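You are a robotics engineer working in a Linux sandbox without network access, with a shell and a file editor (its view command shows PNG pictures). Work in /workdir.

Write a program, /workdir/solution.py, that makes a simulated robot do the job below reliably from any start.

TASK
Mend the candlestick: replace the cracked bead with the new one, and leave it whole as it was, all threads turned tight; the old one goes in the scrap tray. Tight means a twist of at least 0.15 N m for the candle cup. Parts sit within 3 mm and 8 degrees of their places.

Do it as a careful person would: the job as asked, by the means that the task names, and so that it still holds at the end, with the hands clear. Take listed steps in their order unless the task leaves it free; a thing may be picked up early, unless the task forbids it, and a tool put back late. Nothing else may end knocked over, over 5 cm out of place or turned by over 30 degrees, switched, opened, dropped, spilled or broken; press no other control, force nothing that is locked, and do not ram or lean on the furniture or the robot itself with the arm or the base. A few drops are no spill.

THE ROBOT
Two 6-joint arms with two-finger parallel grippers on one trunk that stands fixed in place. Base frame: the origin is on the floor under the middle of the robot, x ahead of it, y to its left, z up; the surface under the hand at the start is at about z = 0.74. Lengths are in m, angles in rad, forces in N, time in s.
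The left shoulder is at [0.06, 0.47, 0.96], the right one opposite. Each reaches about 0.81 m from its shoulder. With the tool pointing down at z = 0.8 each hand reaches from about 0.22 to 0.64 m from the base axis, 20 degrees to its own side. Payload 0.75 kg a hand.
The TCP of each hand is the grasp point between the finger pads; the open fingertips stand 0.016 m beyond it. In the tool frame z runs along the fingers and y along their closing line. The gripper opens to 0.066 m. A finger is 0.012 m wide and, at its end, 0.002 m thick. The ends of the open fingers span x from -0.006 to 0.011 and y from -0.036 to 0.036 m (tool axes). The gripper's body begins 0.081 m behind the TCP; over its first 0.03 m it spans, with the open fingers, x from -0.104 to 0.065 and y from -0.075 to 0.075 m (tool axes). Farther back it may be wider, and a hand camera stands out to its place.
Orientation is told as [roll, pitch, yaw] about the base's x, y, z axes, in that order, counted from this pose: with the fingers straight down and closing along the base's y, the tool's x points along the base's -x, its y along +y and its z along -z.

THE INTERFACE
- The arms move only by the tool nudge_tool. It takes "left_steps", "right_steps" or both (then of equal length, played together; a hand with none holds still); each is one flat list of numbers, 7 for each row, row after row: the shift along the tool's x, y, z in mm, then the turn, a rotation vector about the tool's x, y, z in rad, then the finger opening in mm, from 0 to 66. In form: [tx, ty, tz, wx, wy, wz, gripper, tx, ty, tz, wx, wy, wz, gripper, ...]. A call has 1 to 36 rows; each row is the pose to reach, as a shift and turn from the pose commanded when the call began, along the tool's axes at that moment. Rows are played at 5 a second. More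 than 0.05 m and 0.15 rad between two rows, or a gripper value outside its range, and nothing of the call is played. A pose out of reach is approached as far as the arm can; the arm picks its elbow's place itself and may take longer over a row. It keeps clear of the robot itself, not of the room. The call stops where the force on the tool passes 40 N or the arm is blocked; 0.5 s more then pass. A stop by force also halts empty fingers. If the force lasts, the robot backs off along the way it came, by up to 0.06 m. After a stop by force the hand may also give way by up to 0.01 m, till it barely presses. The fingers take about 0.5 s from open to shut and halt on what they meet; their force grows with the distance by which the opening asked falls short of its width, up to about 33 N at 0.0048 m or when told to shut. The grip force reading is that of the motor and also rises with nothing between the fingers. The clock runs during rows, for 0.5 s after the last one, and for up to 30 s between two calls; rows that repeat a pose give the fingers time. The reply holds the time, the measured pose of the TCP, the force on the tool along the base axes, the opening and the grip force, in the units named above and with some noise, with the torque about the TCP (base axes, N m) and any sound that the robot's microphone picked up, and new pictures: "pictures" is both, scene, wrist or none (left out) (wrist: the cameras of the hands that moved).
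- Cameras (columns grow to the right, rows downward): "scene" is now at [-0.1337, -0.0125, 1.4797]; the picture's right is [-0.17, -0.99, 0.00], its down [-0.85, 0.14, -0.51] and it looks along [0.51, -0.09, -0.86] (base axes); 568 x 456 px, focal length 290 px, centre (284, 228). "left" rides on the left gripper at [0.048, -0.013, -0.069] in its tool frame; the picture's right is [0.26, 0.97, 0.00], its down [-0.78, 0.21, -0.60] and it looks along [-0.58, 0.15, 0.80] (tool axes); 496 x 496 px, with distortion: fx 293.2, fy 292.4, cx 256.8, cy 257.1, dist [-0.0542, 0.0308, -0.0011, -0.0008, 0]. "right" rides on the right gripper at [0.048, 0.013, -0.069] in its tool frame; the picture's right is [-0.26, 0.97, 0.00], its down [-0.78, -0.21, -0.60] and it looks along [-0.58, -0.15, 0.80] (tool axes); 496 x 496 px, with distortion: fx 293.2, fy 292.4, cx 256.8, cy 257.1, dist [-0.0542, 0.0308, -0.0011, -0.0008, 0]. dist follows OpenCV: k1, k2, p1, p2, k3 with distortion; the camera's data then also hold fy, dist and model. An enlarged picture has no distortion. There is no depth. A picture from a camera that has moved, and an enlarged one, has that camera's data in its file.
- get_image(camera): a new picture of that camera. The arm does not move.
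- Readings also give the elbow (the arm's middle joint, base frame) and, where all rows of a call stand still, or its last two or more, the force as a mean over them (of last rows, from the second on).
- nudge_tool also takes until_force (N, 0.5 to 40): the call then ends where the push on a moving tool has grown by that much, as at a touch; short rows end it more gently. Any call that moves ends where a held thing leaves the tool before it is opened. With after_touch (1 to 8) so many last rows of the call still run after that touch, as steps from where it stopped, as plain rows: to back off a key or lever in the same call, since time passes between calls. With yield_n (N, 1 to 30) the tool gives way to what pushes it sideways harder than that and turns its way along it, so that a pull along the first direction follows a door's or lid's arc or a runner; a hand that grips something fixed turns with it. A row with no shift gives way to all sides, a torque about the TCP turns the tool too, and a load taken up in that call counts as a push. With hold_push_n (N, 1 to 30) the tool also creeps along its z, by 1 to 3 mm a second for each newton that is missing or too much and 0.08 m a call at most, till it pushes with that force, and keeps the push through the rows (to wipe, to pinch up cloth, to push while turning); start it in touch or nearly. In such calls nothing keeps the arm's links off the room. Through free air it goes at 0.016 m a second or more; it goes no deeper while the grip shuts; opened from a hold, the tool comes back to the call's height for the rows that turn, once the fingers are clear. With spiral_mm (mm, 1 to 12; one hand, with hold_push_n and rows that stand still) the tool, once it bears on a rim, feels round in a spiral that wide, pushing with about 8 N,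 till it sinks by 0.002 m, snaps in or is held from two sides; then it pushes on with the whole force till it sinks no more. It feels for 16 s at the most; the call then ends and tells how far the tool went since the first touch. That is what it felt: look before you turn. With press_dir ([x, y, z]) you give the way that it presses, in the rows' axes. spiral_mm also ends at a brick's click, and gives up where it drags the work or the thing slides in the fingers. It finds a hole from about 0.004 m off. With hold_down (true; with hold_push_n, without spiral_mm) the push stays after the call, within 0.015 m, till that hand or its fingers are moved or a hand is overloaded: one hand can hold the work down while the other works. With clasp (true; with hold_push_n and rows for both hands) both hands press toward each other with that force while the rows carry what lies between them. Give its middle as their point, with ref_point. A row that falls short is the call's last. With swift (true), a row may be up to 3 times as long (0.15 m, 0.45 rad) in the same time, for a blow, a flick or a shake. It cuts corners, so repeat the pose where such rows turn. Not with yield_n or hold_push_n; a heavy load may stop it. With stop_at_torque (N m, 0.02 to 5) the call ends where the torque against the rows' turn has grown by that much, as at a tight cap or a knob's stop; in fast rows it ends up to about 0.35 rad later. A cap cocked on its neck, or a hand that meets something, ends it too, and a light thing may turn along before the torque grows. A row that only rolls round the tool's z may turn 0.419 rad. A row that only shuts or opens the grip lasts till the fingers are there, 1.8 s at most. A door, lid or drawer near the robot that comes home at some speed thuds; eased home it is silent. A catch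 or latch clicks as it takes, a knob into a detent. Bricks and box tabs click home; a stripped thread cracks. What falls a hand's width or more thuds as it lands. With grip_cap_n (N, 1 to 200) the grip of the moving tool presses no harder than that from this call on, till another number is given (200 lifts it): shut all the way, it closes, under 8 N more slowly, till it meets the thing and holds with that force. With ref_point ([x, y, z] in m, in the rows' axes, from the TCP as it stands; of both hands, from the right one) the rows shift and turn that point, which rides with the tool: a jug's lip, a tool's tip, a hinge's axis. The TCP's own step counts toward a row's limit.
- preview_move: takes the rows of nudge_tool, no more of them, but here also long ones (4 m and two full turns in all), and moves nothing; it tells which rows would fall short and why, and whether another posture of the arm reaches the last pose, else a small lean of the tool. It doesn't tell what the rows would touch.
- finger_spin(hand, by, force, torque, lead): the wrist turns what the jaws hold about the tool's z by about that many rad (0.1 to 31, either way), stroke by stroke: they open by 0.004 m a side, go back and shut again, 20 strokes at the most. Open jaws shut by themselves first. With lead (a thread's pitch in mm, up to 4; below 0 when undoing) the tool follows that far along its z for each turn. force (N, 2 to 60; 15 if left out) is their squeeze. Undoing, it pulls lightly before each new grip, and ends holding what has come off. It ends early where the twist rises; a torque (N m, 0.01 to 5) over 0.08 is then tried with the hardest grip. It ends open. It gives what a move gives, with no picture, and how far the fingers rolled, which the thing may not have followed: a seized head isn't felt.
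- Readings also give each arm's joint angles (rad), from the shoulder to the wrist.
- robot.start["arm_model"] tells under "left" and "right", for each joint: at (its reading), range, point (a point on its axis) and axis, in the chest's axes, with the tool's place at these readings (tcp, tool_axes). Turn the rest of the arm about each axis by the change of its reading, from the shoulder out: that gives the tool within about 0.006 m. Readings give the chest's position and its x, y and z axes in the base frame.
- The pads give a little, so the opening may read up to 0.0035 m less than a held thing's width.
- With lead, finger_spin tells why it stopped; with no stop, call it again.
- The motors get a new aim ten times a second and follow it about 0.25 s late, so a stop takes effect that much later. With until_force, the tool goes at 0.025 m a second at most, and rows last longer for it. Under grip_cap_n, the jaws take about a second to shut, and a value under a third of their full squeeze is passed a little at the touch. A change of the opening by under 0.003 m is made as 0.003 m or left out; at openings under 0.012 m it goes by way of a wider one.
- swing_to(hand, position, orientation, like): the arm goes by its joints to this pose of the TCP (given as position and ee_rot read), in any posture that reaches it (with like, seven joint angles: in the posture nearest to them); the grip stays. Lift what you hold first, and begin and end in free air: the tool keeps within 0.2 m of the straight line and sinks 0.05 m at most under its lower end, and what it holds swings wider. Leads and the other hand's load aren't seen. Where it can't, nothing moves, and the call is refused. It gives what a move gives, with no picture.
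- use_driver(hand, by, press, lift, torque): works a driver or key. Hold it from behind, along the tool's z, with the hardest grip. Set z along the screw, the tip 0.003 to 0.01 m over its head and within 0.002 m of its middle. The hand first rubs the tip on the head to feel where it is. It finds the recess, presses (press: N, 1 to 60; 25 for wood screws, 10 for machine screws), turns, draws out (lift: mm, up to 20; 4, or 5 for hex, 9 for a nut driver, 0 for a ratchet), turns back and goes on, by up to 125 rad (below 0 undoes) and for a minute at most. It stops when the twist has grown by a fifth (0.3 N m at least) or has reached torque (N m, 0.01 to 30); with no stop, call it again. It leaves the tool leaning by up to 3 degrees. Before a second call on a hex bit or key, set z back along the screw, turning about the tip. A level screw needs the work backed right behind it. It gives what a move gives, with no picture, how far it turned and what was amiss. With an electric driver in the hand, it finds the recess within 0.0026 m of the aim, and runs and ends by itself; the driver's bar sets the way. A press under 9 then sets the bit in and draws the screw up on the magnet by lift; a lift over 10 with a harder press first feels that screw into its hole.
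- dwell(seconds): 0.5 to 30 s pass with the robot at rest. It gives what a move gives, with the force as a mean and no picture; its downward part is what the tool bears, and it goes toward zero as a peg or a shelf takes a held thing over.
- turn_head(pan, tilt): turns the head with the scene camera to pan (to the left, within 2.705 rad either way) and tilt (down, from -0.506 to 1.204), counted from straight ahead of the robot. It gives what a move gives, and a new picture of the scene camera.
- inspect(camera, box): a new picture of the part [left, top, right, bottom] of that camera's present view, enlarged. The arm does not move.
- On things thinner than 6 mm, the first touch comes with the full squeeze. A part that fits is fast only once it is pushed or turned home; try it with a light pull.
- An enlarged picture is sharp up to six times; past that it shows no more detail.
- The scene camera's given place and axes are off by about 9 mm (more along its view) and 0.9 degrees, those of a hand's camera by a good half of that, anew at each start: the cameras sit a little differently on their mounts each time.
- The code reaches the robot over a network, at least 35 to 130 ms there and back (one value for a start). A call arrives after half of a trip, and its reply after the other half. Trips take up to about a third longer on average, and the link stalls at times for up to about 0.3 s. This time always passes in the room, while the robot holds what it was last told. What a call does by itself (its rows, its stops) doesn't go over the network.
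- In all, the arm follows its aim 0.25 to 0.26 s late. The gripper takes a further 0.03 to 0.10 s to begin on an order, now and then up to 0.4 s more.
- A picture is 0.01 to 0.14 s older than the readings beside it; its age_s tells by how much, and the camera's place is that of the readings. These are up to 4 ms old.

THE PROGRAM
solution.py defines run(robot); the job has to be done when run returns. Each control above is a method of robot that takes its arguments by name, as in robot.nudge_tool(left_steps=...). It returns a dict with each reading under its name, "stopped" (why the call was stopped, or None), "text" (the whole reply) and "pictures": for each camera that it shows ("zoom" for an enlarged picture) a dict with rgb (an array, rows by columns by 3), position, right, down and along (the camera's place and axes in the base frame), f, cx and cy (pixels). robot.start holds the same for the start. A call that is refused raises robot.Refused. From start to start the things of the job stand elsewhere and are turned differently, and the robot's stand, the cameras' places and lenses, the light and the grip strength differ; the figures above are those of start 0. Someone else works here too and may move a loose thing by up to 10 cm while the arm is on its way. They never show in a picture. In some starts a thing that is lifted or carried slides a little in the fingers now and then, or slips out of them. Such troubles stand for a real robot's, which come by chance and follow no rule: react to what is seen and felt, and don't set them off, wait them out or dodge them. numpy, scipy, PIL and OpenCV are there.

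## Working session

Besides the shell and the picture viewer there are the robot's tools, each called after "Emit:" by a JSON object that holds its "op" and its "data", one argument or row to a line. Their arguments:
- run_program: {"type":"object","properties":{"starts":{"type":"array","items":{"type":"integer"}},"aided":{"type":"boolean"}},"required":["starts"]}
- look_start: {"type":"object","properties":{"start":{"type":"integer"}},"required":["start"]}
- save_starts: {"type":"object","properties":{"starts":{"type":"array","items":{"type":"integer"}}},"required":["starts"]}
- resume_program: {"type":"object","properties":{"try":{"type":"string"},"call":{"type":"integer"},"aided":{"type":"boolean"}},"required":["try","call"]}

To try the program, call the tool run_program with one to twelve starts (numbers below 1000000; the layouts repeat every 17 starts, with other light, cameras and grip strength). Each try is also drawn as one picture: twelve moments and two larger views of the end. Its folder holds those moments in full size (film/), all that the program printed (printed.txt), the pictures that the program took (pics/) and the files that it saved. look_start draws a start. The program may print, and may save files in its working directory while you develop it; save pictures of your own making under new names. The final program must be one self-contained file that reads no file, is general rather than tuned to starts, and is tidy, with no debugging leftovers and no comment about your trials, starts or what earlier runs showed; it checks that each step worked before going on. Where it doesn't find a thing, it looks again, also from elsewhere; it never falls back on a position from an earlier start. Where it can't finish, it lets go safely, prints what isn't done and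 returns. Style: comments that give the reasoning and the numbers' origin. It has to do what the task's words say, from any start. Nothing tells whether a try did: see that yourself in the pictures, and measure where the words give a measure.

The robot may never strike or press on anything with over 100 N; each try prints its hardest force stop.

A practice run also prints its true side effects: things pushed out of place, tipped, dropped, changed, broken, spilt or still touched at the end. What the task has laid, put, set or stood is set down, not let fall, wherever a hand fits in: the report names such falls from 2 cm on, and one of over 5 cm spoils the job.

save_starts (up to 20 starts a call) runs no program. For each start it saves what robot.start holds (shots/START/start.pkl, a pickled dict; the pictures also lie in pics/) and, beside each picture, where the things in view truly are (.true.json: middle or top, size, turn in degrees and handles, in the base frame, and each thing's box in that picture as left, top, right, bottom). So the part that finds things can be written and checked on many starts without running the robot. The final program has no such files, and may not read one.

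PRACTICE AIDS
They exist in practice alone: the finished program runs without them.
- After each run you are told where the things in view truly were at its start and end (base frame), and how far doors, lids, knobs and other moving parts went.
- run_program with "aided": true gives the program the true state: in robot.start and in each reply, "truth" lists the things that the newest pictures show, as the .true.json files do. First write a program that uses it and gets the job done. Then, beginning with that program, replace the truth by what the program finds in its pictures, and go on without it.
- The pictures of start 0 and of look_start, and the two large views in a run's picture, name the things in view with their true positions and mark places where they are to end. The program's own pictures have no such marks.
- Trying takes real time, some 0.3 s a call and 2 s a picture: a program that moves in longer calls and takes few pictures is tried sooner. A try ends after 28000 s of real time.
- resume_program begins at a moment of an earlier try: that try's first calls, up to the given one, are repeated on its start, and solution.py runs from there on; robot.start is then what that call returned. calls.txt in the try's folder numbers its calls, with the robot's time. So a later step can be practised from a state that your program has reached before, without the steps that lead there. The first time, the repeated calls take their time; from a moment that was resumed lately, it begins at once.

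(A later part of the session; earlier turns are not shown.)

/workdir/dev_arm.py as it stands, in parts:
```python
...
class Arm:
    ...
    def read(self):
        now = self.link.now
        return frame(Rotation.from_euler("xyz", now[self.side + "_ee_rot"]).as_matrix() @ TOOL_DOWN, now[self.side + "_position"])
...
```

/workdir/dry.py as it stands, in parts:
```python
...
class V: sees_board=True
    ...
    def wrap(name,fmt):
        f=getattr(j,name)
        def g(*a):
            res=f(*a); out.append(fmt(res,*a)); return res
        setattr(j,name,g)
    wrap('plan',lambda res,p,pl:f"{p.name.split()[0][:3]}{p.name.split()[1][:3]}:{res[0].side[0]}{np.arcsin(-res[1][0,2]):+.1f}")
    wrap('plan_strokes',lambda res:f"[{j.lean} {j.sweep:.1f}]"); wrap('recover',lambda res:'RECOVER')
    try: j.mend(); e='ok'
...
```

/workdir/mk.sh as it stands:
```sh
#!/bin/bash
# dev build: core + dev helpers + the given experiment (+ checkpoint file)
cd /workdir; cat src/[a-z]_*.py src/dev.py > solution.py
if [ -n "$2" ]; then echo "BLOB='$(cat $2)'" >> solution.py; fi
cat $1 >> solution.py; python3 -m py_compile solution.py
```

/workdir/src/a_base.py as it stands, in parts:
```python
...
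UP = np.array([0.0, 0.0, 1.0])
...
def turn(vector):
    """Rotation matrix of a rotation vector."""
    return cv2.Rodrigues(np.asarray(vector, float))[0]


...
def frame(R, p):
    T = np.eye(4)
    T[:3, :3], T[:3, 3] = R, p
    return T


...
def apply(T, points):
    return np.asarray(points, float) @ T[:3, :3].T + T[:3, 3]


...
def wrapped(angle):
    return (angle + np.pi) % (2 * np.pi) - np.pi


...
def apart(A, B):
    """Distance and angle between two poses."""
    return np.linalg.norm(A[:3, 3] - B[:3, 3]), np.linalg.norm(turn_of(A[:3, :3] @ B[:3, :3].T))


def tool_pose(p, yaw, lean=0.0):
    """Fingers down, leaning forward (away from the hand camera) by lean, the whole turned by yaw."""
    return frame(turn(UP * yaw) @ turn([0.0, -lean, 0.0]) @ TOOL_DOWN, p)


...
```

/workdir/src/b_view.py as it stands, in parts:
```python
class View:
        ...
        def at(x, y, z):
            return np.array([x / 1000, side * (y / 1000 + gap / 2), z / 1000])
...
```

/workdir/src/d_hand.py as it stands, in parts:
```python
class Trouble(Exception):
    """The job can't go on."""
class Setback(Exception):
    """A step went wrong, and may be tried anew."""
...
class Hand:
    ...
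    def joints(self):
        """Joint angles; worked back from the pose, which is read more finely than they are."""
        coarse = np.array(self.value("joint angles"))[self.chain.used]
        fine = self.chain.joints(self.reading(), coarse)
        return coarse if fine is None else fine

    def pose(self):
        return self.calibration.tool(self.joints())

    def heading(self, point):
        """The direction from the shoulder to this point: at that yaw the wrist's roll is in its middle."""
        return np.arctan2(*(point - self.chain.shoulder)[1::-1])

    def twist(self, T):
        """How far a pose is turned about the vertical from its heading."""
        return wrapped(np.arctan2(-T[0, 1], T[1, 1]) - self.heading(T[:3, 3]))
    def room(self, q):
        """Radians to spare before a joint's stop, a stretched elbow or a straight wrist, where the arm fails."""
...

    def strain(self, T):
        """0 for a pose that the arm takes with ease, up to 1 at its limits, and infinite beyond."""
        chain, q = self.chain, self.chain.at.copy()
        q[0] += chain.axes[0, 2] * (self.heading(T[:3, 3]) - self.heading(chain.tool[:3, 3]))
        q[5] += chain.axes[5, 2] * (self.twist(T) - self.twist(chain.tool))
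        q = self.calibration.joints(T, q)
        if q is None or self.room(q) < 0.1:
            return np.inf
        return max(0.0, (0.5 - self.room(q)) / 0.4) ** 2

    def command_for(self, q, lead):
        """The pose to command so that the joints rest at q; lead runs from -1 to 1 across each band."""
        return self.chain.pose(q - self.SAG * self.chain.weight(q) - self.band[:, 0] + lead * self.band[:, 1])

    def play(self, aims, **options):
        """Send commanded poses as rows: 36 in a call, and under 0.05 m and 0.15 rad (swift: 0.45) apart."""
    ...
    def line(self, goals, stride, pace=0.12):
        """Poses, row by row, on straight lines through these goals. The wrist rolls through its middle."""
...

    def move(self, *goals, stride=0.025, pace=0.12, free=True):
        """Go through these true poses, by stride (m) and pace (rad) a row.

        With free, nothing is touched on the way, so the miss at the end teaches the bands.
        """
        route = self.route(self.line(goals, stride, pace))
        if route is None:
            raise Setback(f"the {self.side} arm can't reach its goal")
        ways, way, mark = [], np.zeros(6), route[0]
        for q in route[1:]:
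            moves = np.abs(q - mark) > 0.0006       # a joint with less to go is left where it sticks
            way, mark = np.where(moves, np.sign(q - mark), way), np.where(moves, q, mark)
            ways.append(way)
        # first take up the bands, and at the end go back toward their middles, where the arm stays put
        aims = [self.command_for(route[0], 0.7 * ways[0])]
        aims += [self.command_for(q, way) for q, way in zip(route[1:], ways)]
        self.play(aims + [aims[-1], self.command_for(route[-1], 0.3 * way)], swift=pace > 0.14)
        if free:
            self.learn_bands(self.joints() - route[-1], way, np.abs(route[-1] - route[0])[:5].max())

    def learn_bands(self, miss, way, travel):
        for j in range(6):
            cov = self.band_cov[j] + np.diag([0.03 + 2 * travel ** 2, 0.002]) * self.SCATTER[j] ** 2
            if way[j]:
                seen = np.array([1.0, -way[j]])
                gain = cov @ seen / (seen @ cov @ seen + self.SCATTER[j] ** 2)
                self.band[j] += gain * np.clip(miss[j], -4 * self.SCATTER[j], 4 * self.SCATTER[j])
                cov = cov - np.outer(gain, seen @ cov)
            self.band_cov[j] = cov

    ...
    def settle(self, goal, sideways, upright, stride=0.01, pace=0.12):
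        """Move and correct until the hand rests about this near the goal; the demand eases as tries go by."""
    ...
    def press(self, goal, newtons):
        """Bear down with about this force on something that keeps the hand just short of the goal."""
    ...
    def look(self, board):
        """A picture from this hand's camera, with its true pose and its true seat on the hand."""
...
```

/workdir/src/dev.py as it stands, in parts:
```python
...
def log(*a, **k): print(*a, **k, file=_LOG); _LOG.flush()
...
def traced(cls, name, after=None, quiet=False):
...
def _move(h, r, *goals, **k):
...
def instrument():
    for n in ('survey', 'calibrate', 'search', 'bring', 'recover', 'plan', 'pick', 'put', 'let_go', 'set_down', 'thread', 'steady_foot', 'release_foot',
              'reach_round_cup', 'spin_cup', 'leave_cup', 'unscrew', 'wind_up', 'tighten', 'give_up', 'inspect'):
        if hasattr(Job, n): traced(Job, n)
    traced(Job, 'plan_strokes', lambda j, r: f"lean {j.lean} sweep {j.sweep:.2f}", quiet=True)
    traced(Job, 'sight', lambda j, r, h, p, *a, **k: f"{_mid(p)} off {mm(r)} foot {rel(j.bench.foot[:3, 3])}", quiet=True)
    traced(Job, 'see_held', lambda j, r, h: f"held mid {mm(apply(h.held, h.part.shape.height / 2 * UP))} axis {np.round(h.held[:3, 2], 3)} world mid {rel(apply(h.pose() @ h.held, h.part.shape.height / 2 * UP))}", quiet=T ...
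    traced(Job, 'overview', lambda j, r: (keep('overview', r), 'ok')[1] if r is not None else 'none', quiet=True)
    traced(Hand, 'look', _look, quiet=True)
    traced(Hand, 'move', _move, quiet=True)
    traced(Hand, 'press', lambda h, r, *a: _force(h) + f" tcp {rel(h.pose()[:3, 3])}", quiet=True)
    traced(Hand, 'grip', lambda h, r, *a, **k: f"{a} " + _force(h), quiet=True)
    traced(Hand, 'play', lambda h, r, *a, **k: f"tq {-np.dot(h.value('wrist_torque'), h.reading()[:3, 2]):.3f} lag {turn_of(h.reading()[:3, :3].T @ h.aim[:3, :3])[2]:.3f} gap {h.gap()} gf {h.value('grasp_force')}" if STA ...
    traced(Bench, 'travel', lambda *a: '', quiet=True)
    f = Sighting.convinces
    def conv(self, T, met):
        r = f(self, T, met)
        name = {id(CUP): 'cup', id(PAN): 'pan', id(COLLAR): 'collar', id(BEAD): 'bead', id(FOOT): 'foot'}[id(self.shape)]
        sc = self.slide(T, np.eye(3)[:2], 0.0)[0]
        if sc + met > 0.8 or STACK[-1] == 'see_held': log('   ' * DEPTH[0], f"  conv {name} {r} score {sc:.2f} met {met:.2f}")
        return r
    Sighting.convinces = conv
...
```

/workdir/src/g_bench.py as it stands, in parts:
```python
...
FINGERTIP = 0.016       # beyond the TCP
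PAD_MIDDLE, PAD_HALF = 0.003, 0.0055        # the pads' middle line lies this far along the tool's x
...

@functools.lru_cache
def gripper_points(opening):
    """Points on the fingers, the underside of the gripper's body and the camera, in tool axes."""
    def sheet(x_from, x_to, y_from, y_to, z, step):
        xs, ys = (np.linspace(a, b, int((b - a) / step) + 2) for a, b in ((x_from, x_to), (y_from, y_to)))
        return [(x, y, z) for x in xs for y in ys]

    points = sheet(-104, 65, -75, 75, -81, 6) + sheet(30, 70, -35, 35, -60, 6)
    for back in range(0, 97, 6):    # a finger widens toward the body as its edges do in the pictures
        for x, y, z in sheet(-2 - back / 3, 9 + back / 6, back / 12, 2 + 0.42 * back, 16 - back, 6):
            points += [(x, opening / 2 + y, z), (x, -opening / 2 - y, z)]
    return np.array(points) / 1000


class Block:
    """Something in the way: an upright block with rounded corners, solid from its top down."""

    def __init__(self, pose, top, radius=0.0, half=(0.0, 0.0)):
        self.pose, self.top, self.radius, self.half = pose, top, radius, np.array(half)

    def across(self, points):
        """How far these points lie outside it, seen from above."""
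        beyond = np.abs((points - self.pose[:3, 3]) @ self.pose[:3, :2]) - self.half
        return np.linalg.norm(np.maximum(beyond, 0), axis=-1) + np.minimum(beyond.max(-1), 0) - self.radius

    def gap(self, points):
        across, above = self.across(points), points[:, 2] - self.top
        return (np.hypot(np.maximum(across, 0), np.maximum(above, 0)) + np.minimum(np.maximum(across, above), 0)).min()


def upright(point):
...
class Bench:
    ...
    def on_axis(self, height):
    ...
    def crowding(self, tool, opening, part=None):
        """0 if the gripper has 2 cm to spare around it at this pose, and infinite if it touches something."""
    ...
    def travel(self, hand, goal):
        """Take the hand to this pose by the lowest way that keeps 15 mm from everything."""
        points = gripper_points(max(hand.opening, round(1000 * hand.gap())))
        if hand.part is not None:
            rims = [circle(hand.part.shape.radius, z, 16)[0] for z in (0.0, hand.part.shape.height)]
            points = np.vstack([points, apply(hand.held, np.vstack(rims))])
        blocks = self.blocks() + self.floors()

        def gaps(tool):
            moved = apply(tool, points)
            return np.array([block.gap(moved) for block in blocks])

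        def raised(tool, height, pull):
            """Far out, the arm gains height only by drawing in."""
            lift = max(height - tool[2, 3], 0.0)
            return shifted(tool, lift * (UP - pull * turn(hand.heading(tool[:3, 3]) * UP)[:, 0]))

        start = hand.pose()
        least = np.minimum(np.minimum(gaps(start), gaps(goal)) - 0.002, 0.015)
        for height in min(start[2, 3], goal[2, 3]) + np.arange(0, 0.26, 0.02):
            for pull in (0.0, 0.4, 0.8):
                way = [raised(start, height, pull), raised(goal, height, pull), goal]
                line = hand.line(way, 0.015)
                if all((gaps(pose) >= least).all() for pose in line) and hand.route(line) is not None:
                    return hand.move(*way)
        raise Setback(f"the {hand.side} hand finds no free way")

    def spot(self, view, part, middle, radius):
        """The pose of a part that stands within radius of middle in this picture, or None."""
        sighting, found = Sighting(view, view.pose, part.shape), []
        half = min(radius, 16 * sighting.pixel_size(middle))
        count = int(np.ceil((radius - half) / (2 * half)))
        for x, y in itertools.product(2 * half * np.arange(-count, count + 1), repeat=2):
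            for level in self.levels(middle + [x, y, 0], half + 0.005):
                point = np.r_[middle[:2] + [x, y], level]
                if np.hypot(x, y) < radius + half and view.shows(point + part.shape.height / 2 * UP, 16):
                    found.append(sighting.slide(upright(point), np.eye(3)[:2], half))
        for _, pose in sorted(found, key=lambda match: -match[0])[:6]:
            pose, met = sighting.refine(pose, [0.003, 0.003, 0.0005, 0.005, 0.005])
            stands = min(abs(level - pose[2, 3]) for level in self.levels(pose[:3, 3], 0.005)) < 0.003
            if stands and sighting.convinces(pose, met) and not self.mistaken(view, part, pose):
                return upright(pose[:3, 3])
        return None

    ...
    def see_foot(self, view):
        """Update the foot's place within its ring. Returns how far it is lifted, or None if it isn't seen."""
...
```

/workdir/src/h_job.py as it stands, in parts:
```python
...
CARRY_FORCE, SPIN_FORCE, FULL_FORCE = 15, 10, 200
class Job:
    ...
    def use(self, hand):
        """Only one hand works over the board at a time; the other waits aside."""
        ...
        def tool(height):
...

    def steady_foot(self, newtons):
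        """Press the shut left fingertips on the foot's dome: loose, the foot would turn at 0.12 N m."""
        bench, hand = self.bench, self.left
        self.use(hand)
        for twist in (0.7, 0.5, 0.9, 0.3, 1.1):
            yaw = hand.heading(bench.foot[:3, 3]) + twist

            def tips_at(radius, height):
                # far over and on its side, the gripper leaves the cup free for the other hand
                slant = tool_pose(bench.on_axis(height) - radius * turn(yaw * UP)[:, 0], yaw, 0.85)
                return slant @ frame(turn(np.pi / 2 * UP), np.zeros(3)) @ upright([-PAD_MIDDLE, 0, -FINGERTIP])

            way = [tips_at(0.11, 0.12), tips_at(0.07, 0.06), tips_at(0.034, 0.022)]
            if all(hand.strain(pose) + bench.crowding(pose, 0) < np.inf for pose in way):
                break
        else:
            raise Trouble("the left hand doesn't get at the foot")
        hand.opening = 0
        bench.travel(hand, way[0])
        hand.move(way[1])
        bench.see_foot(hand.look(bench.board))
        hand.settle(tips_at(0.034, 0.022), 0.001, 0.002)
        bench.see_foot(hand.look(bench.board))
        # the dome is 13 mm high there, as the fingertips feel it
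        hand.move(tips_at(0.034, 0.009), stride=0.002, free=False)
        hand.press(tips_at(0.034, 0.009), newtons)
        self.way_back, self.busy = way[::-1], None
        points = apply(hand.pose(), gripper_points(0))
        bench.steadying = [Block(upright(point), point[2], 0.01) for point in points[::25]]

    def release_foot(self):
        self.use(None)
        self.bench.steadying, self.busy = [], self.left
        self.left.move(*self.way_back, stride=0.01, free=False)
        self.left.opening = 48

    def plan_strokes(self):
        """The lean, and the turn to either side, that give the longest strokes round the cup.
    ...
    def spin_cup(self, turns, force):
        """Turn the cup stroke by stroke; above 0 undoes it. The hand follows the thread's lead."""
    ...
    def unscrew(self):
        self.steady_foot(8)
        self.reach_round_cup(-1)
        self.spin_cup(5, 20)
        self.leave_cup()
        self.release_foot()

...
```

View /workdir/m.png

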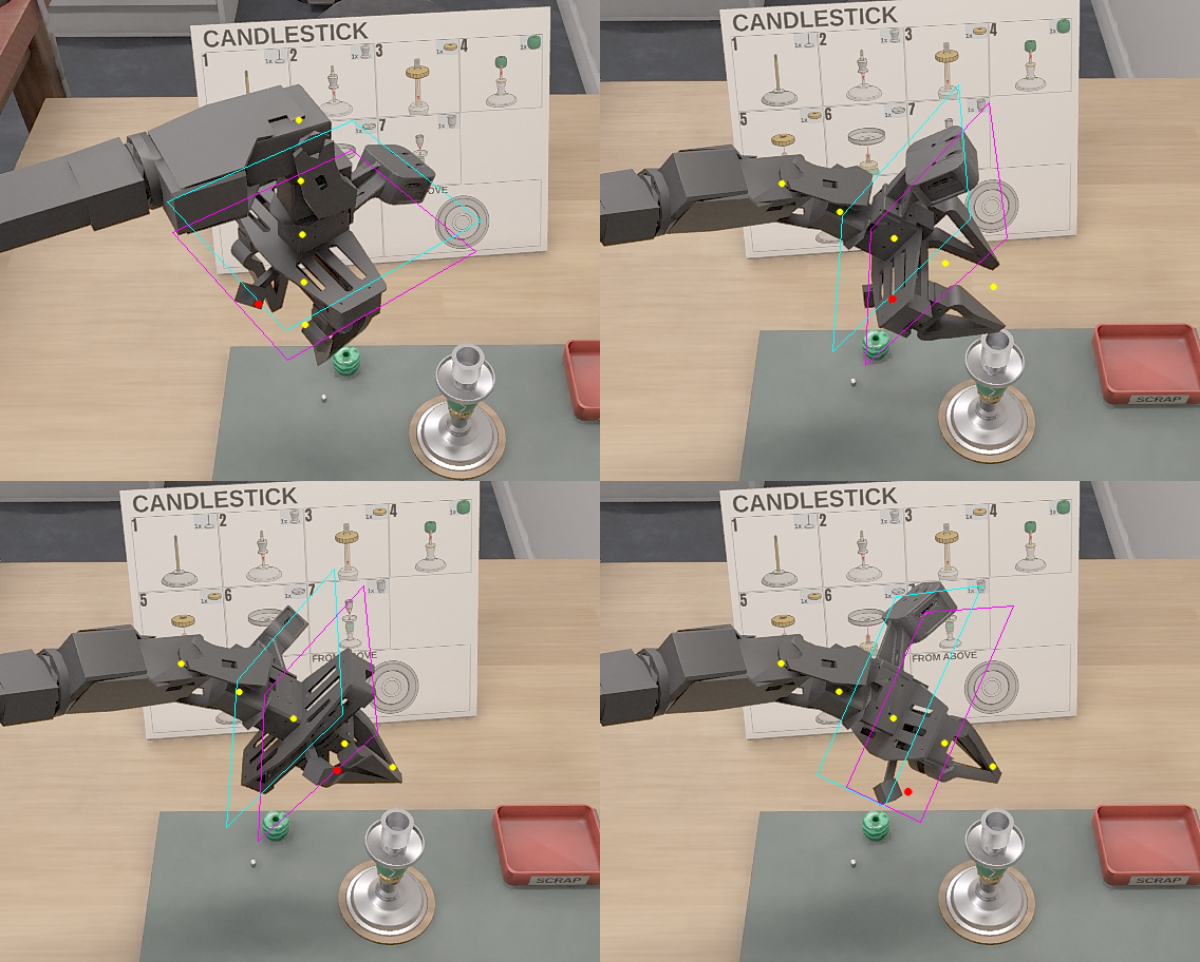

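```bash
cd /workdir && python3 - <<'EOF'
p='/workdir/src/d_hand.py'; s=open(p).read()
old=s[s.index("    def strain(self, T):"):s.index("    def command_for(")]
new='''    def posture(self, T):
        """The joint readings for this true pose with the wrist bent its usual way, or None."""
        chain, q = self.chain, self.chain.at.copy()
        q[0] += chain.axes[0, 2] * (self.heading(T[:3, 3]) - self.heading(chain.tool[:3, 3]))
        q[5] += chain.axes[5, 2] * (self.twist(T) - self.twist(chain.tool))
        q = self.calibration.joints(T, q)
        if q is not None and q[4] < 0:
            q = self.calibration.joints(T, q * [1, 1, 1, 1, -1, 1] + [0, 0, 0, np.pi, 0, np.pi])
        return None if q is None or self.room(wrapped(q)) < 0.1 else wrapped(q)

    def strain(self, T):
        """0 for a pose that the arm takes with ease, up to 1 at its limits, and infinite beyond."""
        q = self.posture(T)
        return np.inf if q is None else max(0.0, (0.5 - self.room(q)) / 0.4) ** 2

'''
s=s.replace(old,new)
old=s[s.index("    def move(self, *goals"):s.index("    def learn_bands(")]
new='''    def arcs(self, goals):
        """Joint readings, row by row, that go evenly from goal to goal; None if one is out of reach.

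        Between two good postures, this way comes near no stop and no straight wrist.
        """
        route = [self.joints()]
        for goal in goals:
            q = self.posture(goal)
            if q is None:
                return None
            distance, angle = apart(self.chain.pose(route[-1]), self.chain.pose(q))
            rows = int(np.ceil(max(distance / 0.022, angle / 0.12, np.abs(q - route[-1]).max() / 0.12)))
            route += list(np.linspace(route[-1], q, rows + 1)[1:])
        return np.array(route + route[-1:])

    def move(self, *goals, stride=0.02, pace=0.12, free=True):
        """Go in straight lines through these true poses, by stride (m) and pace (rad) a row."""
        route = self.route(self.line(goals, stride, pace))
        if route is None:
            raise Setback(f"the {self.side} arm can't reach its goal")
        self.follow(route, swift=pace > 0.14, free=free)

    def follow(self, route, swift=False, free=True):
        """Go along these joint readings. With free, nothing is touched, so the miss teaches the bands."""
        ways, way, mark = [], np.zeros(6), route[0]
        for q in route[1:]:
            moves = np.abs(q - mark) > 0.0006       # a joint with less to go is left where it sticks
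            way, mark = np.where(moves, np.sign(q - mark), way), np.where(moves, q, mark)
            ways.append(way)
        # first take up the bands, and at the end go back toward their middles, where the arm stays put
        aims = [self.command_for(route[0], 0.7 * ways[0])]
        aims += [self.command_for(q, way) for q, way in zip(route[1:], ways)]
        self.play(aims + [aims[-1], self.command_for(route[-1], 0.3 * way)], swift=swift)
        if free:
            self.learn_bands(self.joints() - route[-1], way, np.abs(route[-1] - route[0])[:5].max())

'''
s=s.replace(old,new)
open(p,'w').write(s)

p='/workdir/src/g_bench.py'; s=open(p).read()
old=s[s.index("@functools.lru_cache"):s.index("class Block:")]
new='''@functools.lru_cache
def gripper_points(opening):
    """Points on the skin of the gripper, in tool axes. Its body is a cross within the given bounds."""
    def box(*spans):
        grid = np.array(list(itertools.product(*[np.linspace(a, b, int((b - a) / 9) + 2) for a, b in spans])))
        return grid[(grid[..., None] == np.array(spans)).any((1, 2))]

    boxes = [box((-28, 28), (-75, 75), (-111, -81)),        # the fingers' rail
             box((-104, -28), (-25, 25), (-130, -81)),      # a bracket
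             box((28, 68), (-28, 28), (-95, -62)),          # the camera
             box((-36, 36), (-36, 36), (-235, -111))]       # motor and wrist
    for back in range(0, 97, 6):    # a finger widens toward the body as its edges do in the pictures
        finger = box((-2 - back / 3, 9 + back / 6), (back / 12, 2 + 0.42 * back), (16 - back, 16 - back))
        boxes += [(finger + [0, opening / 2, 0]) * [1, side, 1] for side in (-1, 1)]
    return np.unique(np.vstack(boxes), axis=0) / 1000


'''
s=s.replace(old,new)
old=s[s.index("        start = hand.pose()\n        least"):s.index("    def spot(")]
new='''        start = hand.pose()
        least = np.minimum(np.minimum(gaps(start), gaps(goal)) - 0.002, 0.015)
        for height in min(start[2, 3], goal[2, 3]) + np.arange(0, 0.26, 0.02):
            for pull in (0.0, 0.4, 0.8):
                corners = [raised(end, height, pull) for end in (start, goal) if end[2, 3] < height]
                route = hand.arcs(corners + [goal])
                if route is not None and all((gaps(hand.calibration.tool(q)) >= least).all() for q in route):
                    return hand.follow(route)
        raise Setback(f"the {hand.side} hand finds no free way")

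'''
s=s.replace(old,new)
open(p,'w').write(s)

p='/workdir/src/h_job.py'; s=open(p).read()
old=s[s.index("    def steady_foot("):s.index("    def release_foot(")]
new='''    def steady_foot(self, newtons):
        """Press the shut left fingertips on the foot's dome: loose, the foot would turn at 0.12 N m."""
        bench, hand = self.bench, self.left
        self.use(hand)

        def tips_at(radius, height, twist, roll):
            # far over and on its side, the gripper leaves the cup free for the other hand
            yaw = hand.heading(bench.foot[:3, 3]) + twist
            slant = tool_pose(bench.on_axis(height) - radius * turn(yaw * UP)[:, 0], yaw, 0.85)
            return slant @ frame(turn(roll * UP), np.zeros(3)) @ upright([-PAD_MIDDLE, 0, -FINGERTIP])

        def way_in(twist, roll):
            return [tips_at(radius, height, twist, roll) for radius, height in ((0.09, 0.12), (0.06, 0.06), (0.034, 0.02))]

        def cost(twist, roll):
            poses = way_in(twist, roll)
            return max(hand.strain(pose) for pose in poses) + max(bench.crowding(pose, 0) for pose in poses) \\
                + 0.1 * abs(twist - 0.7) + 0.1 * (twist * roll < 0)

        side = min(itertools.product((0.3, 0.5, 0.7, 0.9, -0.3, -0.5, -0.7, -0.9), (np.pi / 2, -np.pi / 2)),
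                   key=lambda side: cost(*side))
        if cost(*side) == np.inf:
            raise Trouble("the left hand doesn't get at the foot")
        hand.opening = 0
        bench.travel(hand, way_in(*side)[0])
        hand.move(way_in(*side)[1])
        bench.see_foot(hand.look(bench.board))
        hand.settle(way_in(*side)[2], 0.001, 0.002)
        bench.see_foot(hand.look(bench.board))
        # the dome is 13 mm high there, as the fingertips feel it
        hand.move(tips_at(0.034, 0.009, *side), stride=0.002, free=False)
        hand.press(tips_at(0.034, 0.009, *side), newtons)
        self.way_back, self.busy = way_in(*side)[::-1], None
        points = apply(hand.pose(), gripper_points(0))
        bench.steadying = [Block(upright(point), point[2], 0.01) for point in points[::40]]

'''
s=s.replace(old,new)
s=s.replace('''        self.spin_cup(5, 20)
''','''        self.spin_cup(0.2, FULL_FORCE)
        self.spin_cup(4.5, 20)
''')
open(p,'w').write(s)
p='/workdir/src/dev.py'; s=open(p).read()
s=s.replace("traced(Bench, 'travel', lambda *a: '', quiet=True)","traced(Bench, 'travel', lambda b, r, h, g: _move(h, r, g) + f' twist {h.twist(g):.2f} q {np.round(h.joints(), 2)}', quiet=True)")
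open(p,'w').write(s)
p='/workdir/dry.py'; s=open(p).read()
s=s.replace("wrap('recover',lambda res:'RECOVER')","wrap('recover',lambda res:'RECOVER'); wrap('steady_foot',lambda res,n:f\"<{np.round(j.left.joints(),1)} c{j.bench.steadying.clear() or j.bench.crowding(j.left.pose()+np.outer([0,0,.01,0],[0,0,0,1]),0):.1f}>\")")
open(p,'w').write(s)
EOF
python3 -c "
exec(open('/workdir/off.py').read()); print(len(gripper_points(42)))"
(python3 dry.py 0 1 2 3 4 5 6 7 8 > d1.txt 2>&1 &) ; python3 dry.py 9 10 11 12 13 14 15 16 > d2.txt 2>&1; sleep 30; cat d1.txt d2.txt | sed 's/uppcol:[^ ]* dripan:[^ ]* cancup.*//'
```

```text
2258
0 ok t=663 calls=238 cpu=28 <[ 1.1  0.9  1.4 -1.2  0.5  0.2] cinf> [0.3 1.2] cancup:r+0.2 dripan:r+0.2 uppcol:r+0.2 crabea:r+0.2 newbea:l+0.6 
1 ok t=479 calls=186 cpu=16 <[ 1.3  0.9  1.5 -1.2  0.7  0.4] cinf> [0.0 2.4] cancup:r-0.0 dripan:r-0.0 uppcol:r-0.0 crabea:r-0.0 newbea:l+0.3 
2 ok t=469 calls=184 cpu=16 <[ 1.3  0.9  1.5 -1.2  0.7  0.4] cinf> [0.0 2.4] cancup:r-0.0 dripan:r-0.0 uppcol:r-0.0 crabea:r-0.0 newbea:r+0.4 
3 ok t=663 calls=238 cpu=31 <[ 1.1  0.9  1.4 -1.2  0.5  0.2] cinf> [0.3 1.2] cancup:r+0.2 dripan:r+0.2 uppcol:r+0.2 crabea:r+0.2 newbea:l+0.6 
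4 ok t=467 calls=184 cpu=15 <[ 1.3  0.9  1.4 -1.3  0.5  0.3] cinf> [0.0 2.4] cancup:r-0.0 dripan:r-0.0 uppcol:r-0.0 crabea:r-0.0 newbea:r+0.2 
5 ok t=483 calls=186 cpu=19 <[ 1.2  0.9  1.5 -1.4  0.5  0.4] cinf> [0.0 2.4] cancup:r+0.1 dripan:r-0.0 uppcol:r+0.1 crabea:r+0.1 newbea:l+0.4 
6 ok t=473 calls=184 cpu=21 <[ 1.1  1.1  1.1 -1.   0.6 -0.1] cinf> [0.0 2.4] cancup:r+0.1 dripan:r-0.0 uppcol:r+0.1 crabea:r+0.1 newbea:r+0.6 
7 ok t=475 calls=184 cpu=24 <[ 0.9  0.8  1.6  1.4  0.5 -0.4] cinf> [0.0 2.4] cancup:r-0.0 dripan:r-0.0 uppcol:r-0.0 crabea:r-0.0 newbea:r+0.3 
9 ok t=476 calls=184 cpu=23 <[ 0.9  0.8  1.6  1.4  0.5 -0.4] cinf> [0.0 2.4] cancup:r-0.0 dripan:r-0.0 uppcol:r-0.0 crabea:r-0.0 newbea:r+0.1 
10 ok t=484 calls=186 cpu=19 <[ 1.2  0.9  1.5 -1.4  0.5  0.4] cinf> [0.0 2.4] cancup:r+0.1 dripan:r-0.0 uppcol:r+0.1 crabea:r+0.1 newbea:l+0.5 
11 ok t=480 calls=186 cpu=16 <[ 1.3  0.9  1.5 -1.2  0.7  0.4] cinf> [0.0 2.4] cancup:r-0.0 dripan:r-0.0 uppcol:r-0.0 crabea:r-0.0 newbea:l+0.4 
12 ok t=468 calls=184 cpu=16 <[ 1.3  0.9  1.4 -1.3  0.5  0.3] cinf> [0.0 2.4] cancup:r-0.0 dripan:r-0.0 uppcol:r-0.0 crabea:r-0.0 newbea:r+0.2 
13 ok t=484 calls=186 cpu=21 <[ 1.2  0.9  1.5 -1.4  0.5  0.4] cinf> [0.0 2.4] cancup:r+0.1 dripan:r-0.0 uppcol:r+0.1 crabea:r+0.1 newbea:l+0.4 
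14 ok t=479 calls=186 cpu=17 <[ 1.3  0.9  1.5 -1.2  0.7  0.4] cinf> [0.0 2.4] cancup:r-0.0 dripan:r-0.0 uppcol:r-0.0 crabea:r-0.0 newbea:l+0.3 
15 ok t=663 calls=238 cpu=31 <[ 1.1  0.9  1.4 -1.2  0.5  0.2] cinf> [0.3 1.2] cancup:r+0.2 dripan:r+0.2 uppcol:r+0.2 crabea:r+0.2 newbea:l+0.6 
16 ok t=468 calls=184 cpu=17 <[ 1.3  1.   1.2 -1.1  0.6 -0. ] cinf> [0.0 2.4] cancup:r-0.0 dripan:r-0.0 uppcol:r-0.0 crabea:r-0.0 newbea:r+0.3 
```

```bash
cd /workdir && ./mk.sh none.py; cat > rep.sh <<'EOF'
#!/bin/bash
# short report of runs
for d in /workdir/runs/$1_*; do echo "== $(basename $d) $(grep END $d/log.txt)"; grep -n "!!\|RAISED\|< wind_up\|< leave_cup\|plan_strokes\|Traceback\|Error" $d/log.txt | grep -v "< \(travel\|thread\|put\|pick\|set_down\|let_go\|play\|move\) RAISED" | sed 's/  */ /g; s/; the commanded.*//' | cut -c1-130; done
EOF
chmod +x rep.sh
```

```text
(no output)
```

Emit:
{"op": "run_program", "data": {
  "starts": [17,26,33,27],
  "aided": true
}}

```text
start 17: the program ran to its end; ended at 327 s after 137 calls; force stops 0; side effects: candle pan is still touched; picture: runs/025_start17/film.png
truly, at the start (base frame, m): silver stem middle [0.48, -0.048, 0.791], turned -90.0 degrees; gilt collar middle [0.48, -0.048, 0.81], turned -90.0 degrees; new bead middle [0.475, 0.061, 0.765], turned -132.0 degrees; drip pan middle [0.48, -0.048, 0.855], turned -90.0 degrees; candle cup middle [0.48, -0.048, 0.873], turned -90.0 degrees; cracked bead middle [0.48, -0.048, 0.828], turned -90.0 degrees; candle scrap top [0.54, -0.228, 0.756], turned -90.0 degrees; candlestick foot middle [0.48, -0.048, 0.808], turned -90.0 degrees; scrap tray middle [0.54, -0.228, 0.766], turned -90.0 degrees; repair board middle [0.48, -0.048, 0.75],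 turned -90.0 degrees
truly, at the end (base frame, m): silver stem middle [0.48, -0.049, 0.791], turned -90.0 degrees; gilt collar middle [0.48, -0.049, 0.81], turned -90.0 degrees; new bead middle [0.475, 0.061, 0.765], turned -132.0 degrees; gilt collar middle [0.481, -0.049, 0.845], turned -90.0 degrees; drip pan middle [0.48, -0.049, 0.879], turned -90.0 degrees; candle cup middle [0.409, -0.17, 0.771], turned -111.0 degrees; cracked bead middle [0.481, -0.049, 0.828], turned -90.0 degrees; candle scrap top [0.54, -0.228, 0.756], turned -90.0 degrees; candlestick foot middle [0.48, -0.048, 0.808], turned -90.0 degrees; repair board middle [0.48, -0.048, 0.75], turned -90.0 degrees; scrap tray middle [0.54, -0.228, 0.766], turned -90.0 degrees; candlestick leaflet middle [0.826, -0.03, 0.873], turned -106.0 degrees
Not done: there is no room to put the drip pan down.

start 26: the program ran to its end; ended at 618 s after 307 calls; force stops 0; side effects: none; picture: runs/025_start26/film.png
truly, at the start (base frame, m): silver stem middle [0.33, -0.098, 0.791], turned -90.0 degrees; gilt collar middle [0.33, -0.098, 0.81], turned -90.0 degrees; new bead middle [0.302, 0.018, 0.765], turned -12.0 degrees; drip pan middle [0.33, -0.098, 0.855], turned -90.0 degrees; candle cup middle [0.33, -0.098, 0.873], turned -90.0 degrees; cracked bead middle [0.33, -0.098, 0.828], turned -90.0 degrees; candle scrap top [0.39, -0.278, 0.756], turned -90.0 degrees; scrap tray middle [0.39, -0.278, 0.766], turned -90.0 degrees; candlestick foot middle [0.33, -0.098, 0.808], turned -90.0 degrees; repair board middle [0.33, -0.098, 0.75], turned -90.0 degrees; candlestick leaflet middle [0.684, -0.162, 0.873], turned -95.0 degrees
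truly, at the end (base frame, m): silver stem middle [0.331, -0.098, 0.791], turned -92.0 degrees; gilt collar middle [0.331, -0.098, 0.81], turned -92.0 degrees; new bead middle [0.331, -0.098, 0.828], turned -6.0 degrees; drip pan middle [0.331, -0.098, 0.855], turned 44.0 degrees; candle cup middle [0.331, -0.098, 0.873], turned 2.0 degrees; cracked bead middle [0.391, -0.278, 0.769], turned -132.0 degrees; candle scrap top [0.391, -0.278, 0.756], turned -90.0 degrees; scrap tray middle [0.391, -0.278, 0.766], turned -90.0 degrees; candlestick foot middle [0.331, -0.098, 0.808], turned -92.0 degrees; repair board middle [0.33, -0.098, 0.75], turned -90.0 degrees; nail brush middle [0.662, 0.6, 0.917], turned -90.0 degrees
The candlestick is mended, and the cracked bead lies in the scrap tray.

start 33: the program ran to its end; ended at 573 s after 286 calls; force stops 0; side effects: candle foot is still touched; candle sconce is still touched; picture: runs/025_start33/film.png
truly, at the start (base frame, m): silver stem middle [0.38, -0.148, 0.791], turned -90.0 degrees; gilt collar middle [0.38, -0.148, 0.81], turned -90.0 degrees; new bead middle [0.355, 0.049, 0.765], turned -90.0 degrees; drip pan middle [0.38, -0.148, 0.855], turned -90.0 degrees; candle cup middle [0.38, -0.148, 0.873], turned -90.0 degrees; cracked bead middle [0.38, -0.148, 0.828], turned -90.0 degrees; candle scrap top [0.44, -0.328, 0.756], turned -90.0 degrees; scrap tray middle [0.44, -0.328, 0.766], turned -90.0 degrees; candlestick foot middle [0.38, -0.148, 0.808], turned -90.0 degrees; repair board middle [0.38, -0.148, 0.75], turned -90.0 degrees
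truly, at the end (base frame, m): silver stem middle [0.38, -0.147, 0.791], turned -89.0 degrees; gilt collar middle [0.379, -0.148, 0.811], turned -89.0 degrees; new bead middle [0.379, -0.149, 0.828], turned -105.0 degrees; drip pan middle [0.378, -0.149, 0.855], turned -89.0 degrees; candle cup middle [0.378, -0.149, 0.873], turned 19.0 degrees; cracked bead middle [0.442, -0.325, 0.769], turned -131.0 degrees; candle scrap top [0.44, -0.327, 0.756], turned -90.0 degrees; candlestick foot middle [0.379, -0.148, 0.809], turned -89.0 degrees; repair board middle [0.38, -0.147, 0.75], turned -90.0 degrees; scrap tray middle [0.44, -0.327, 0.766], turned -90.0 degrees; candlestick leaflet middle [0.716, -0.122, 0.873], turned -75.0 degrees
Not done: the right arm stopped short (stopped in row 18 (right hand): the held thing left the tool; the commanded pose is now the measured one).

start 27: the program ran to its end; ended at 812 s after 382 calls; force stops 0; side effects: none; picture: runs/025_start27/film.png
truly, at the start (base frame, m): silver stem middle [0.43, -0.048, 0.791], turned -90.0 degrees; gilt collar middle [0.43, -0.048, 0.81], turned -90.0 degrees; new bead middle [0.544, 0.083, 0.765], turned 160.0 degrees; drip pan middle [0.43, -0.048, 0.855], turned -90.0 degrees; candle cup middle [0.43, -0.048, 0.873], turned -90.0 degrees; cracked bead middle [0.43, -0.048, 0.828], turned -90.0 degrees; candle scrap top [0.49, -0.228, 0.756], turned -90.0 degrees; candlestick foot middle [0.43, -0.048, 0.808], turned -90.0 degrees; scrap tray middle [0.49, -0.228, 0.766], turned -90.0 degrees; repair board middle [0.43, -0.048, 0.75], turned -90.0 degrees
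truly, at the end (base frame, m): silver stem middle [0.432, -0.051, 0.791], turned -89.0 degrees; gilt collar middle [0.432, -0.051, 0.81], turned -89.0 degrees; new bead middle [0.432, -0.051, 0.828], turned 172.0 degrees; gilt collar middle [0.432, -0.051, 0.845], turned -89.0 degrees; drip pan middle [0.432, -0.051, 0.855], turned -127.0 degrees; candle cup middle [0.431, -0.051, 0.873], turned 28.0 degrees; cracked bead middle [0.491, -0.229, 0.769], turned -126.0 degrees; candle scrap top [0.491, -0.23, 0.756], turned -90.0 degrees; scrap tray middle [0.491, -0.23, 0.766], turned -90.0 degrees; candlestick foot middle [0.431, -0.051, 0.808], turned -88.0 degrees
The candlestick is mended, and the cracked bead lies in the scrap tray.
```

```bash
cd /workdir; ./rep.sh 025
```

```text
== 025_start17 END 137 327.2 real 953 cpu 20
37: < plan_strokes lean 0.2 sweep 1.20
124: < leave_cup 0.106
208: < bring RAISED Trouble: there is no room to put the drip pan down
== 025_start26 END 307 618.0 real 1503 cpu 63
36: < plan_strokes lean 0.0 sweep 2.40
92: < leave_cup 0.106
321: < sight RAISED Setback: it isn't where it was
553: < plan_strokes lean 0.0 sweep 2.40
619: < wind_up 0.2589
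626: < leave_cup 0.1011
== 025_start27 END 382 811.8 real 1886 cpu 104
37: < plan_strokes lean 0.0 sweep 2.40
96: < leave_cup 0.106
178: !! call 107 nudge_tool stopped in row 8 (right hand): the held thing left the tool
1153: < plan_strokes lean 0.0 sweep 2.40
1220: < wind_up 0.2448
1227: < leave_cup 0.1011
== 025_start33 END 286 573.0 real 1382 cpu 56
36: < plan_strokes lean 0.0 sweep 2.40
92: < leave_cup 0.1061
529: < plan_strokes lean 0.0 sweep 2.40
574: !! call 286 nudge_tool stopped in row 18 (right hand): the held thing left the tool
577: < spin_cup RAISED Setback: the right arm stopped short (stopped in row 18 (right hand): the held thing left the tool
578: < tighten RAISED Setback: the right arm stopped short (stopped in row 18 (right hand): the held thing left the tool
```

```bash
cd /workdir && f() { sed -n "$2p" runs/$1/log.txt | grep -v "conv .* False" | sed 's/  */ /g' | cut -c1-${3:-170}; }; echo 17; f 025_start17 '180,208' 260; echo; echo 33; f 025_start33 '545,578'; echo; echo 26;  f 025_start26 '315,335' 330
```

```text
17
 < move r #127 to [ -69.6 -120.4 83.5] miss 0.6 -0.0 0.001 F [0.4, -0.1, -0.6] gap 0.0418 gf 0.0
 < look shot 20 board True fingers 2 tcp [ -70.2 -121.2 83.4] gap 0.0418 | foot [ 0. 0. 56.] y-90.0 t0 | cup [ -71. -122. 19.] y-111.0 t0 | pan [ 1. -1. 103.] y-90.0 t0 | collar [ 1. -1. 93.] y-90.0 t0 | cracked [ 1. -1. 76.] y-90.0 t0 | new [ -5. 109. 13.] y-
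 conv cup True score 0.81 met 0.92
 < sight candle cup on the bench mid [ -71.1 -121.9 18.8] off [ 1.3 -0.3 -0.2] foot [ 0.4 -0.2 0. ]
CHECKPOINT 128_bring_pan 128
 > bring (drip pan, on the bench) #128 t=310.4 r=924
 > plan (drip pan, on the bench) #128 t=310.4 r=924
 < plan (right, H[ 4.7 0. 18.8]z[-0.2 0. -0.98], T[ 0.6 0.6 117.4]z[ 0.14 0.14 -0.98])
 > pick (right, H[ 4.7 0. 18.8]z[-0.2 0. -0.98], T[ 0.6 0.6 117.4]z[ 0.14 0.14 -0.98], drip pan) #128 t=310.4 r=926
 < travel r #129 to [ 0.6 0.6 144.4] miss 0.7 4.4 0.003 F [-5.5, -5.7, -2.2] gap 0.066 gf 0.1 twist -0.00 q [ 0.8 0.81 0.86 -0.03 1.27 -0.03]
 < look shot 21 board True fingers 2 tcp [ -0.1 0.5 148.8] gap 0.066 | foot [ 0. 0. 56.] y-90.0 t0 | cup [ -71. -122. 19.] y-111.0 t0 | pan [ 1. -1. 103.] y-90.0 t0 | collar [ 1. -1. 93.] y-90.0 t0 | cracked [ 1. -1. 76.] y-90.0 t0 | new [ -5. 109. 13.] y-132.
 conv bead True score 0.73 met 0.65
 conv pan True score 0.75 met 0.77
 < sight drip pan on the rod mid [ 0.1 -0.8 105.2] off [ 0.1 -0.8 1.7] foot [-0.3 -0.4 0. ]
 < move r #131 to [ 0.7 -0.2 146.1] miss 0.4 -2.7 0.004 F [0.0, -0.2, 0.2] gap 0.066 gf 0.1
 < move r #132 to [ 0.7 -0.2 119.1] miss 1.0 1.0 0.004 F [-1.3, -0.8, 0.4] gap 0.066 gf 0.0
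 < move r #133 to [ 0.7 -0.2 119.1] miss 0.7 -0.7 0.006 F [6.8, 6.4, -0.1] gap 0.066 gf 0.1
 < look shot 22 board True fingers 2 tcp [ 0.8 0.6 118.4] gap 0.066 | foot [ 0. 0. 56.] y-90.0 t0 | cup [ -71. -122. 19.] y-111.0 t0 | pan [ 1. -1. 103.] y-90.0 t0 | collar [ 1. -1. 93.] y-90.0 t0 | cracked [ 1. -1. 76.] y-90.0 t0 | new [ -5. 109. 13.] y-132.0
 conv pan True score 0.73 met 0.81
 < sight drip pan on the rod mid [ 0. -0.8 104.9] off [-0. -0. -0.3] foot [ 0.5 -0.3 0. ]
 < grip (0, 15) F [2.3, 2.6, -0.4] gap 0.0554 gf 12.4
 < move r #136 to [ -0.1 0. 145. ] miss 0.6 -4.7 0.006 F [1.7, 2.0, -2.2] gap 0.0554 gf 12.7
 > put (right, drip pan, on the bench) #136 t=327.2 r=950
 < look shot 23 board True fingers 2 tcp [ -0.3 -0.6 140.2] gap 0.0554 | foot [ 0. 0. 56.] y-90.0 t0 | cup [ -71. -122. 19.] y-111.0 t0 | pan [ 0. -1. 127.] y-90.0 t1 | collar [ 1. -1. 93.] y-90.0 t0 | cracked [ 1. -1. 76.] y-90.0 t0 | new [ -5. 109. 13.] y-13
 conv bead True score 0.70 met 0.64
 conv pan True score 0.79 met 0.92
 < see_held held mid [ 3.2 -0.1 11.7] axis [-0.197 -0.003 -0.98 ] world mid [ -0.8 -1.4 128.1]
 < put RAISED Trouble: there is no room to put the drip pan down
 < bring RAISED Trouble: there is no room to put the drip pan down

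33
 < move r #257 to [ 0.2 0.8 138.1] miss 0.8 1.4 0.003 F [-1.4, -0.8, 0.6] gap 0.0417 gf 0.0 tq 0.04
 < grip (0, 10) F [-2.8, -2.1, 0.6] gap 0.027 gf 8.0
 < move r #259 to [ 0.2 0.8 136.8] miss 1.2 0.6 0.007 F [-4.8, -3.9, 0.4] gap 0.027 gf 8.8 tq 0.03
 < grip (42.0,) F [-0.3, -1.2, 0.0] gap 0.042 gf 0.0
 < move r #261 to [ 0.2 0.8 137.3] miss 1.8 -0.6 0.004 F [0.6, 0.8, 0.6] gap 0.042 gf 0.1 tq -0.03
 < move r #262 to [ 0.2 0.8 137.3] miss 0.3 -1.1 0.003 F [4.1, 4.8, 0.0] gap 0.042 gf 0.1 tq 0.04
 < grip (0, 10) F [2.3, 2.1, 0.3] gap 0.027 gf 8.4
 < move r #264 to [ 0.2 0.8 136. ] miss 1.2 0.2 0.010 F [1.4, 2.7, 0.4] gap 0.0269 gf 8.7 tq 0.04
 < grip (42.0,) F [-0.3, -1.0, -1.5] gap 0.0419 gf 0.1
 < move r #266 to [ 0.2 0.8 136.5] miss 0.7 -0.2 0.007 F [-1.6, -1.5, 0.5] gap 0.0419 gf 0.1 tq 0.04
 < grip (0, 10) F [-1.1, -1.0, 0.0] gap 0.0269 gf 8.4
 < move r #268 to [ 0.2 0.8 135.3] miss 1.3 1.1 0.010 F [0.3, -0.1, -4.2] gap 0.0268 gf 8.5 tq 0.05
 < grip (42.0,) F [-1.9, -0.1, -0.9] gap 0.0419 gf 0.1
 < move r #270 to [ 0.2 0.8 135.8] miss 0.7 -0.9 0.005 F [1.7, 0.3, -1.0] gap 0.0419 gf 0.0 tq -0.02
 < grip (0, 10) F [1.5, 2.1, 1.2] gap 0.027 gf 8.1
 < move r #272 to [ 0.2 0.8 134.5] miss 1.8 0.4 0.012 F [0.9, 2.1, -5.4] gap 0.0269 gf 8.5 tq 0.05
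 < grip (42.0,) F [0.2, 0.3, -1.4] gap 0.0419 gf 0.1
 < move r #274 to [ 0.2 0.8 135. ] miss 1.4 0.4 0.007 F [3.9, 3.1, -0.4] gap 0.0419 gf 0.0 tq -0.05
 < move r #275 to [ 0.2 0.8 135. ] miss 1.1 0.6 0.005 F [-2.4, -4.3, -0.8] gap 0.0419 gf 0.1 tq 0.01
 < grip (0, 10) F [-3.2, -3.2, 1.0] gap 0.0268 gf 8.6
 < move r #277 to [ 0.2 0.8 133.7] miss 1.1 0.6 0.006 F [-2.1, -3.5, 0.2] gap 0.0269 gf 9.0 tq 0.03
 < grip (42.0,) F [-0.5, -2.3, 0.2] gap 0.0419 gf 0.0
 < move r #279 to [ 0.2 0.8 134.2] miss 0.2 0.9 0.002 F [-0.9, -1.3, -0.7] gap 0.0419 gf 0.0 tq -0.03
 < grip (0, 10) F [-0.6, -1.1, 0.1] gap 0.027 gf 8.0
 < move r #281 to [ 0.2 0.8 133. ] miss 1.0 1.2 0.006 F [-1.4, -1.2, 2.6] gap 0.0269 gf 8.1 tq 0.01
 < grip (42.0,) F [-0.9, -1.0, 0.4] gap 0.0419 gf 0.0
 < move r #283 to [ 0.2 0.8 133.5] miss 1.5 -1.8 0.005 F [-2.1, -2.3, -1.0] gap 0.0419 gf 0.1 tq -0.01
 < move r #284 to [ 0.2 0.8 133.5] miss 1.2 1.2 0.002 F [-0.6, -1.0, -1.4] gap 0.0419 gf 0.0 tq 0.03
 < grip (0, 10) F [-1.0, -0.4, 0.7] gap 0.0268 gf 8.2
 !! call 286 nudge_tool stopped in row 18 (right hand): the held thing left the tool; the commanded pose is now the measured one ['stopped in row 18 (right hand): the hel
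 < play RAISED Setback: the right arm stopped short (stopped in row 18 (right hand): the held thing left the tool; the commanded pose is now the measured one)
 < move RAISED Setback: the right arm stopped short (stopped in row 18 (right hand): the held thing left the tool; the commanded pose is now the measured one)
 < spin_cup RAISED Setback: the right arm stopped short (stopped in row 18 (right hand): the held thing left the tool; the commanded pose is now the measured one)
 < tighten RAISED Setback: the right arm stopped short (stopped in row 18 (right hand): the held thing left the tool; the commanded pose is now the measured one)

26
 > plan (new bead, on the rod) #144 t=302.3 r=752
 < plan (right, H[ 4.3 0. 20.4]z[-0.1 0. -1. ], T[-26.8 119. 20.8]z[ 0.05 0.09 -1. ])
 > pick (right, H[ 4.3 0. 20.4]z[-0.1 0. -1. ], T[-26.8 119. 20.8]z[ 0.05 0.09 -1. ], new bead) #144 t=302.3 r=753
 < travel r #145 to [-26.8 119. 60.8] miss 3.0 3.5 0.010 F [0.8, 2.5, 0.7] gap 0.0474 gf 0.0 twist -0.00 q [ 1.12 0.78 1.19 -0.03 1.06 0.02]
 < look shot 39 board False fingers 2 tcp [-26.7 122.1 64.3] gap 0.0474 | foot [ 1. 0. 56.] y-90.0 t0 | cup [ -73. -144. 19.] y24.0 t0 | pan [-80. -69. 5.] y-52.0 t0 | cracked [ 61. -180. 17.] y-132.0 t0 | new [42. 65. 13.] y-4.0 t0
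 < sight RAISED Setback: it isn't where it was
 < pick RAISED Setback: it isn't where it was
 > recover () #146 t=309.5 r=766
 < move r #147 to [-26.7 122.1 70. ] miss 0.3 -3.8 0.005 F [1.2, 0.3, -2.2] gap 0.0474 gf 0.1
 > search (new bead) #147 t=312.1 r=769
 < travel r #148 to [-55.4 63.7 170. ] miss 0.8 -1.6 0.006 F [2.9, 6.2, -0.1] gap 0.0474 gf 0.1 twist 0.00 q [ 1.12 0.51 1.31 -0.02 1.32 0.01]
 < look shot 40 board True fingers 2 tcp [-55.6 64.8 168.1] gap 0.0474 | foot [ 1. 0. 56.] y-90.0 t0 | cup [ -73. -144. 19.] y24.0 t0 | pan [-80. -69. 5.] y-52.0 t0 | cracked [ 61. -180. 17.] y-132.0 t0 | new [42. 65. 13.] y-4.0 t0
 conv bead True score 0.49 met 0.79
 > plan (new bead, on the rod) #149 t=314.7 r=774
 < plan (right, H[ 3. 0. 20.]z[ 0. 0. -1.], T[44.5 67.9 19.9]z[ 0. 0. -1.])
 > pick (right, H[ 3. 0. 20.]z[ 0. 0. -1.], T[44.5 67.9 19.9]z[ 0. 0. -1.], new bead) #149 t=314.7 r=775
 < travel r #150 to [44.5 67.9 59.9] miss 2.7 1.5 0.008 F [-3.8, -6.2, 0.1] gap 0.0474 gf 0.0 twist -0.00 q [ 0.95 0.82 1.11 -0.03 1.2 0.02]
 < look shot 41 board True fingers 2 tcp [46.5 65.1 61.7] gap 0.0474 | foot [ 1. 0. 56.] y-90.0 t0 | cup [ -73. -144. 19.] y24.0 t0 | pan [-80. -69. 5.] y-52.0 t0 | cracked [ 61. -180. 17.] y-132.0 t0 | new [42. 65. 13.] y-4.0 t0
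 conv bead True score 0.84 met 0.82
 < sight new bead on the bench mid [42.4 65.6 12.7] off [-0.3 0.1 -0.2] foot [ 0.7 -0.2 0. ]
```

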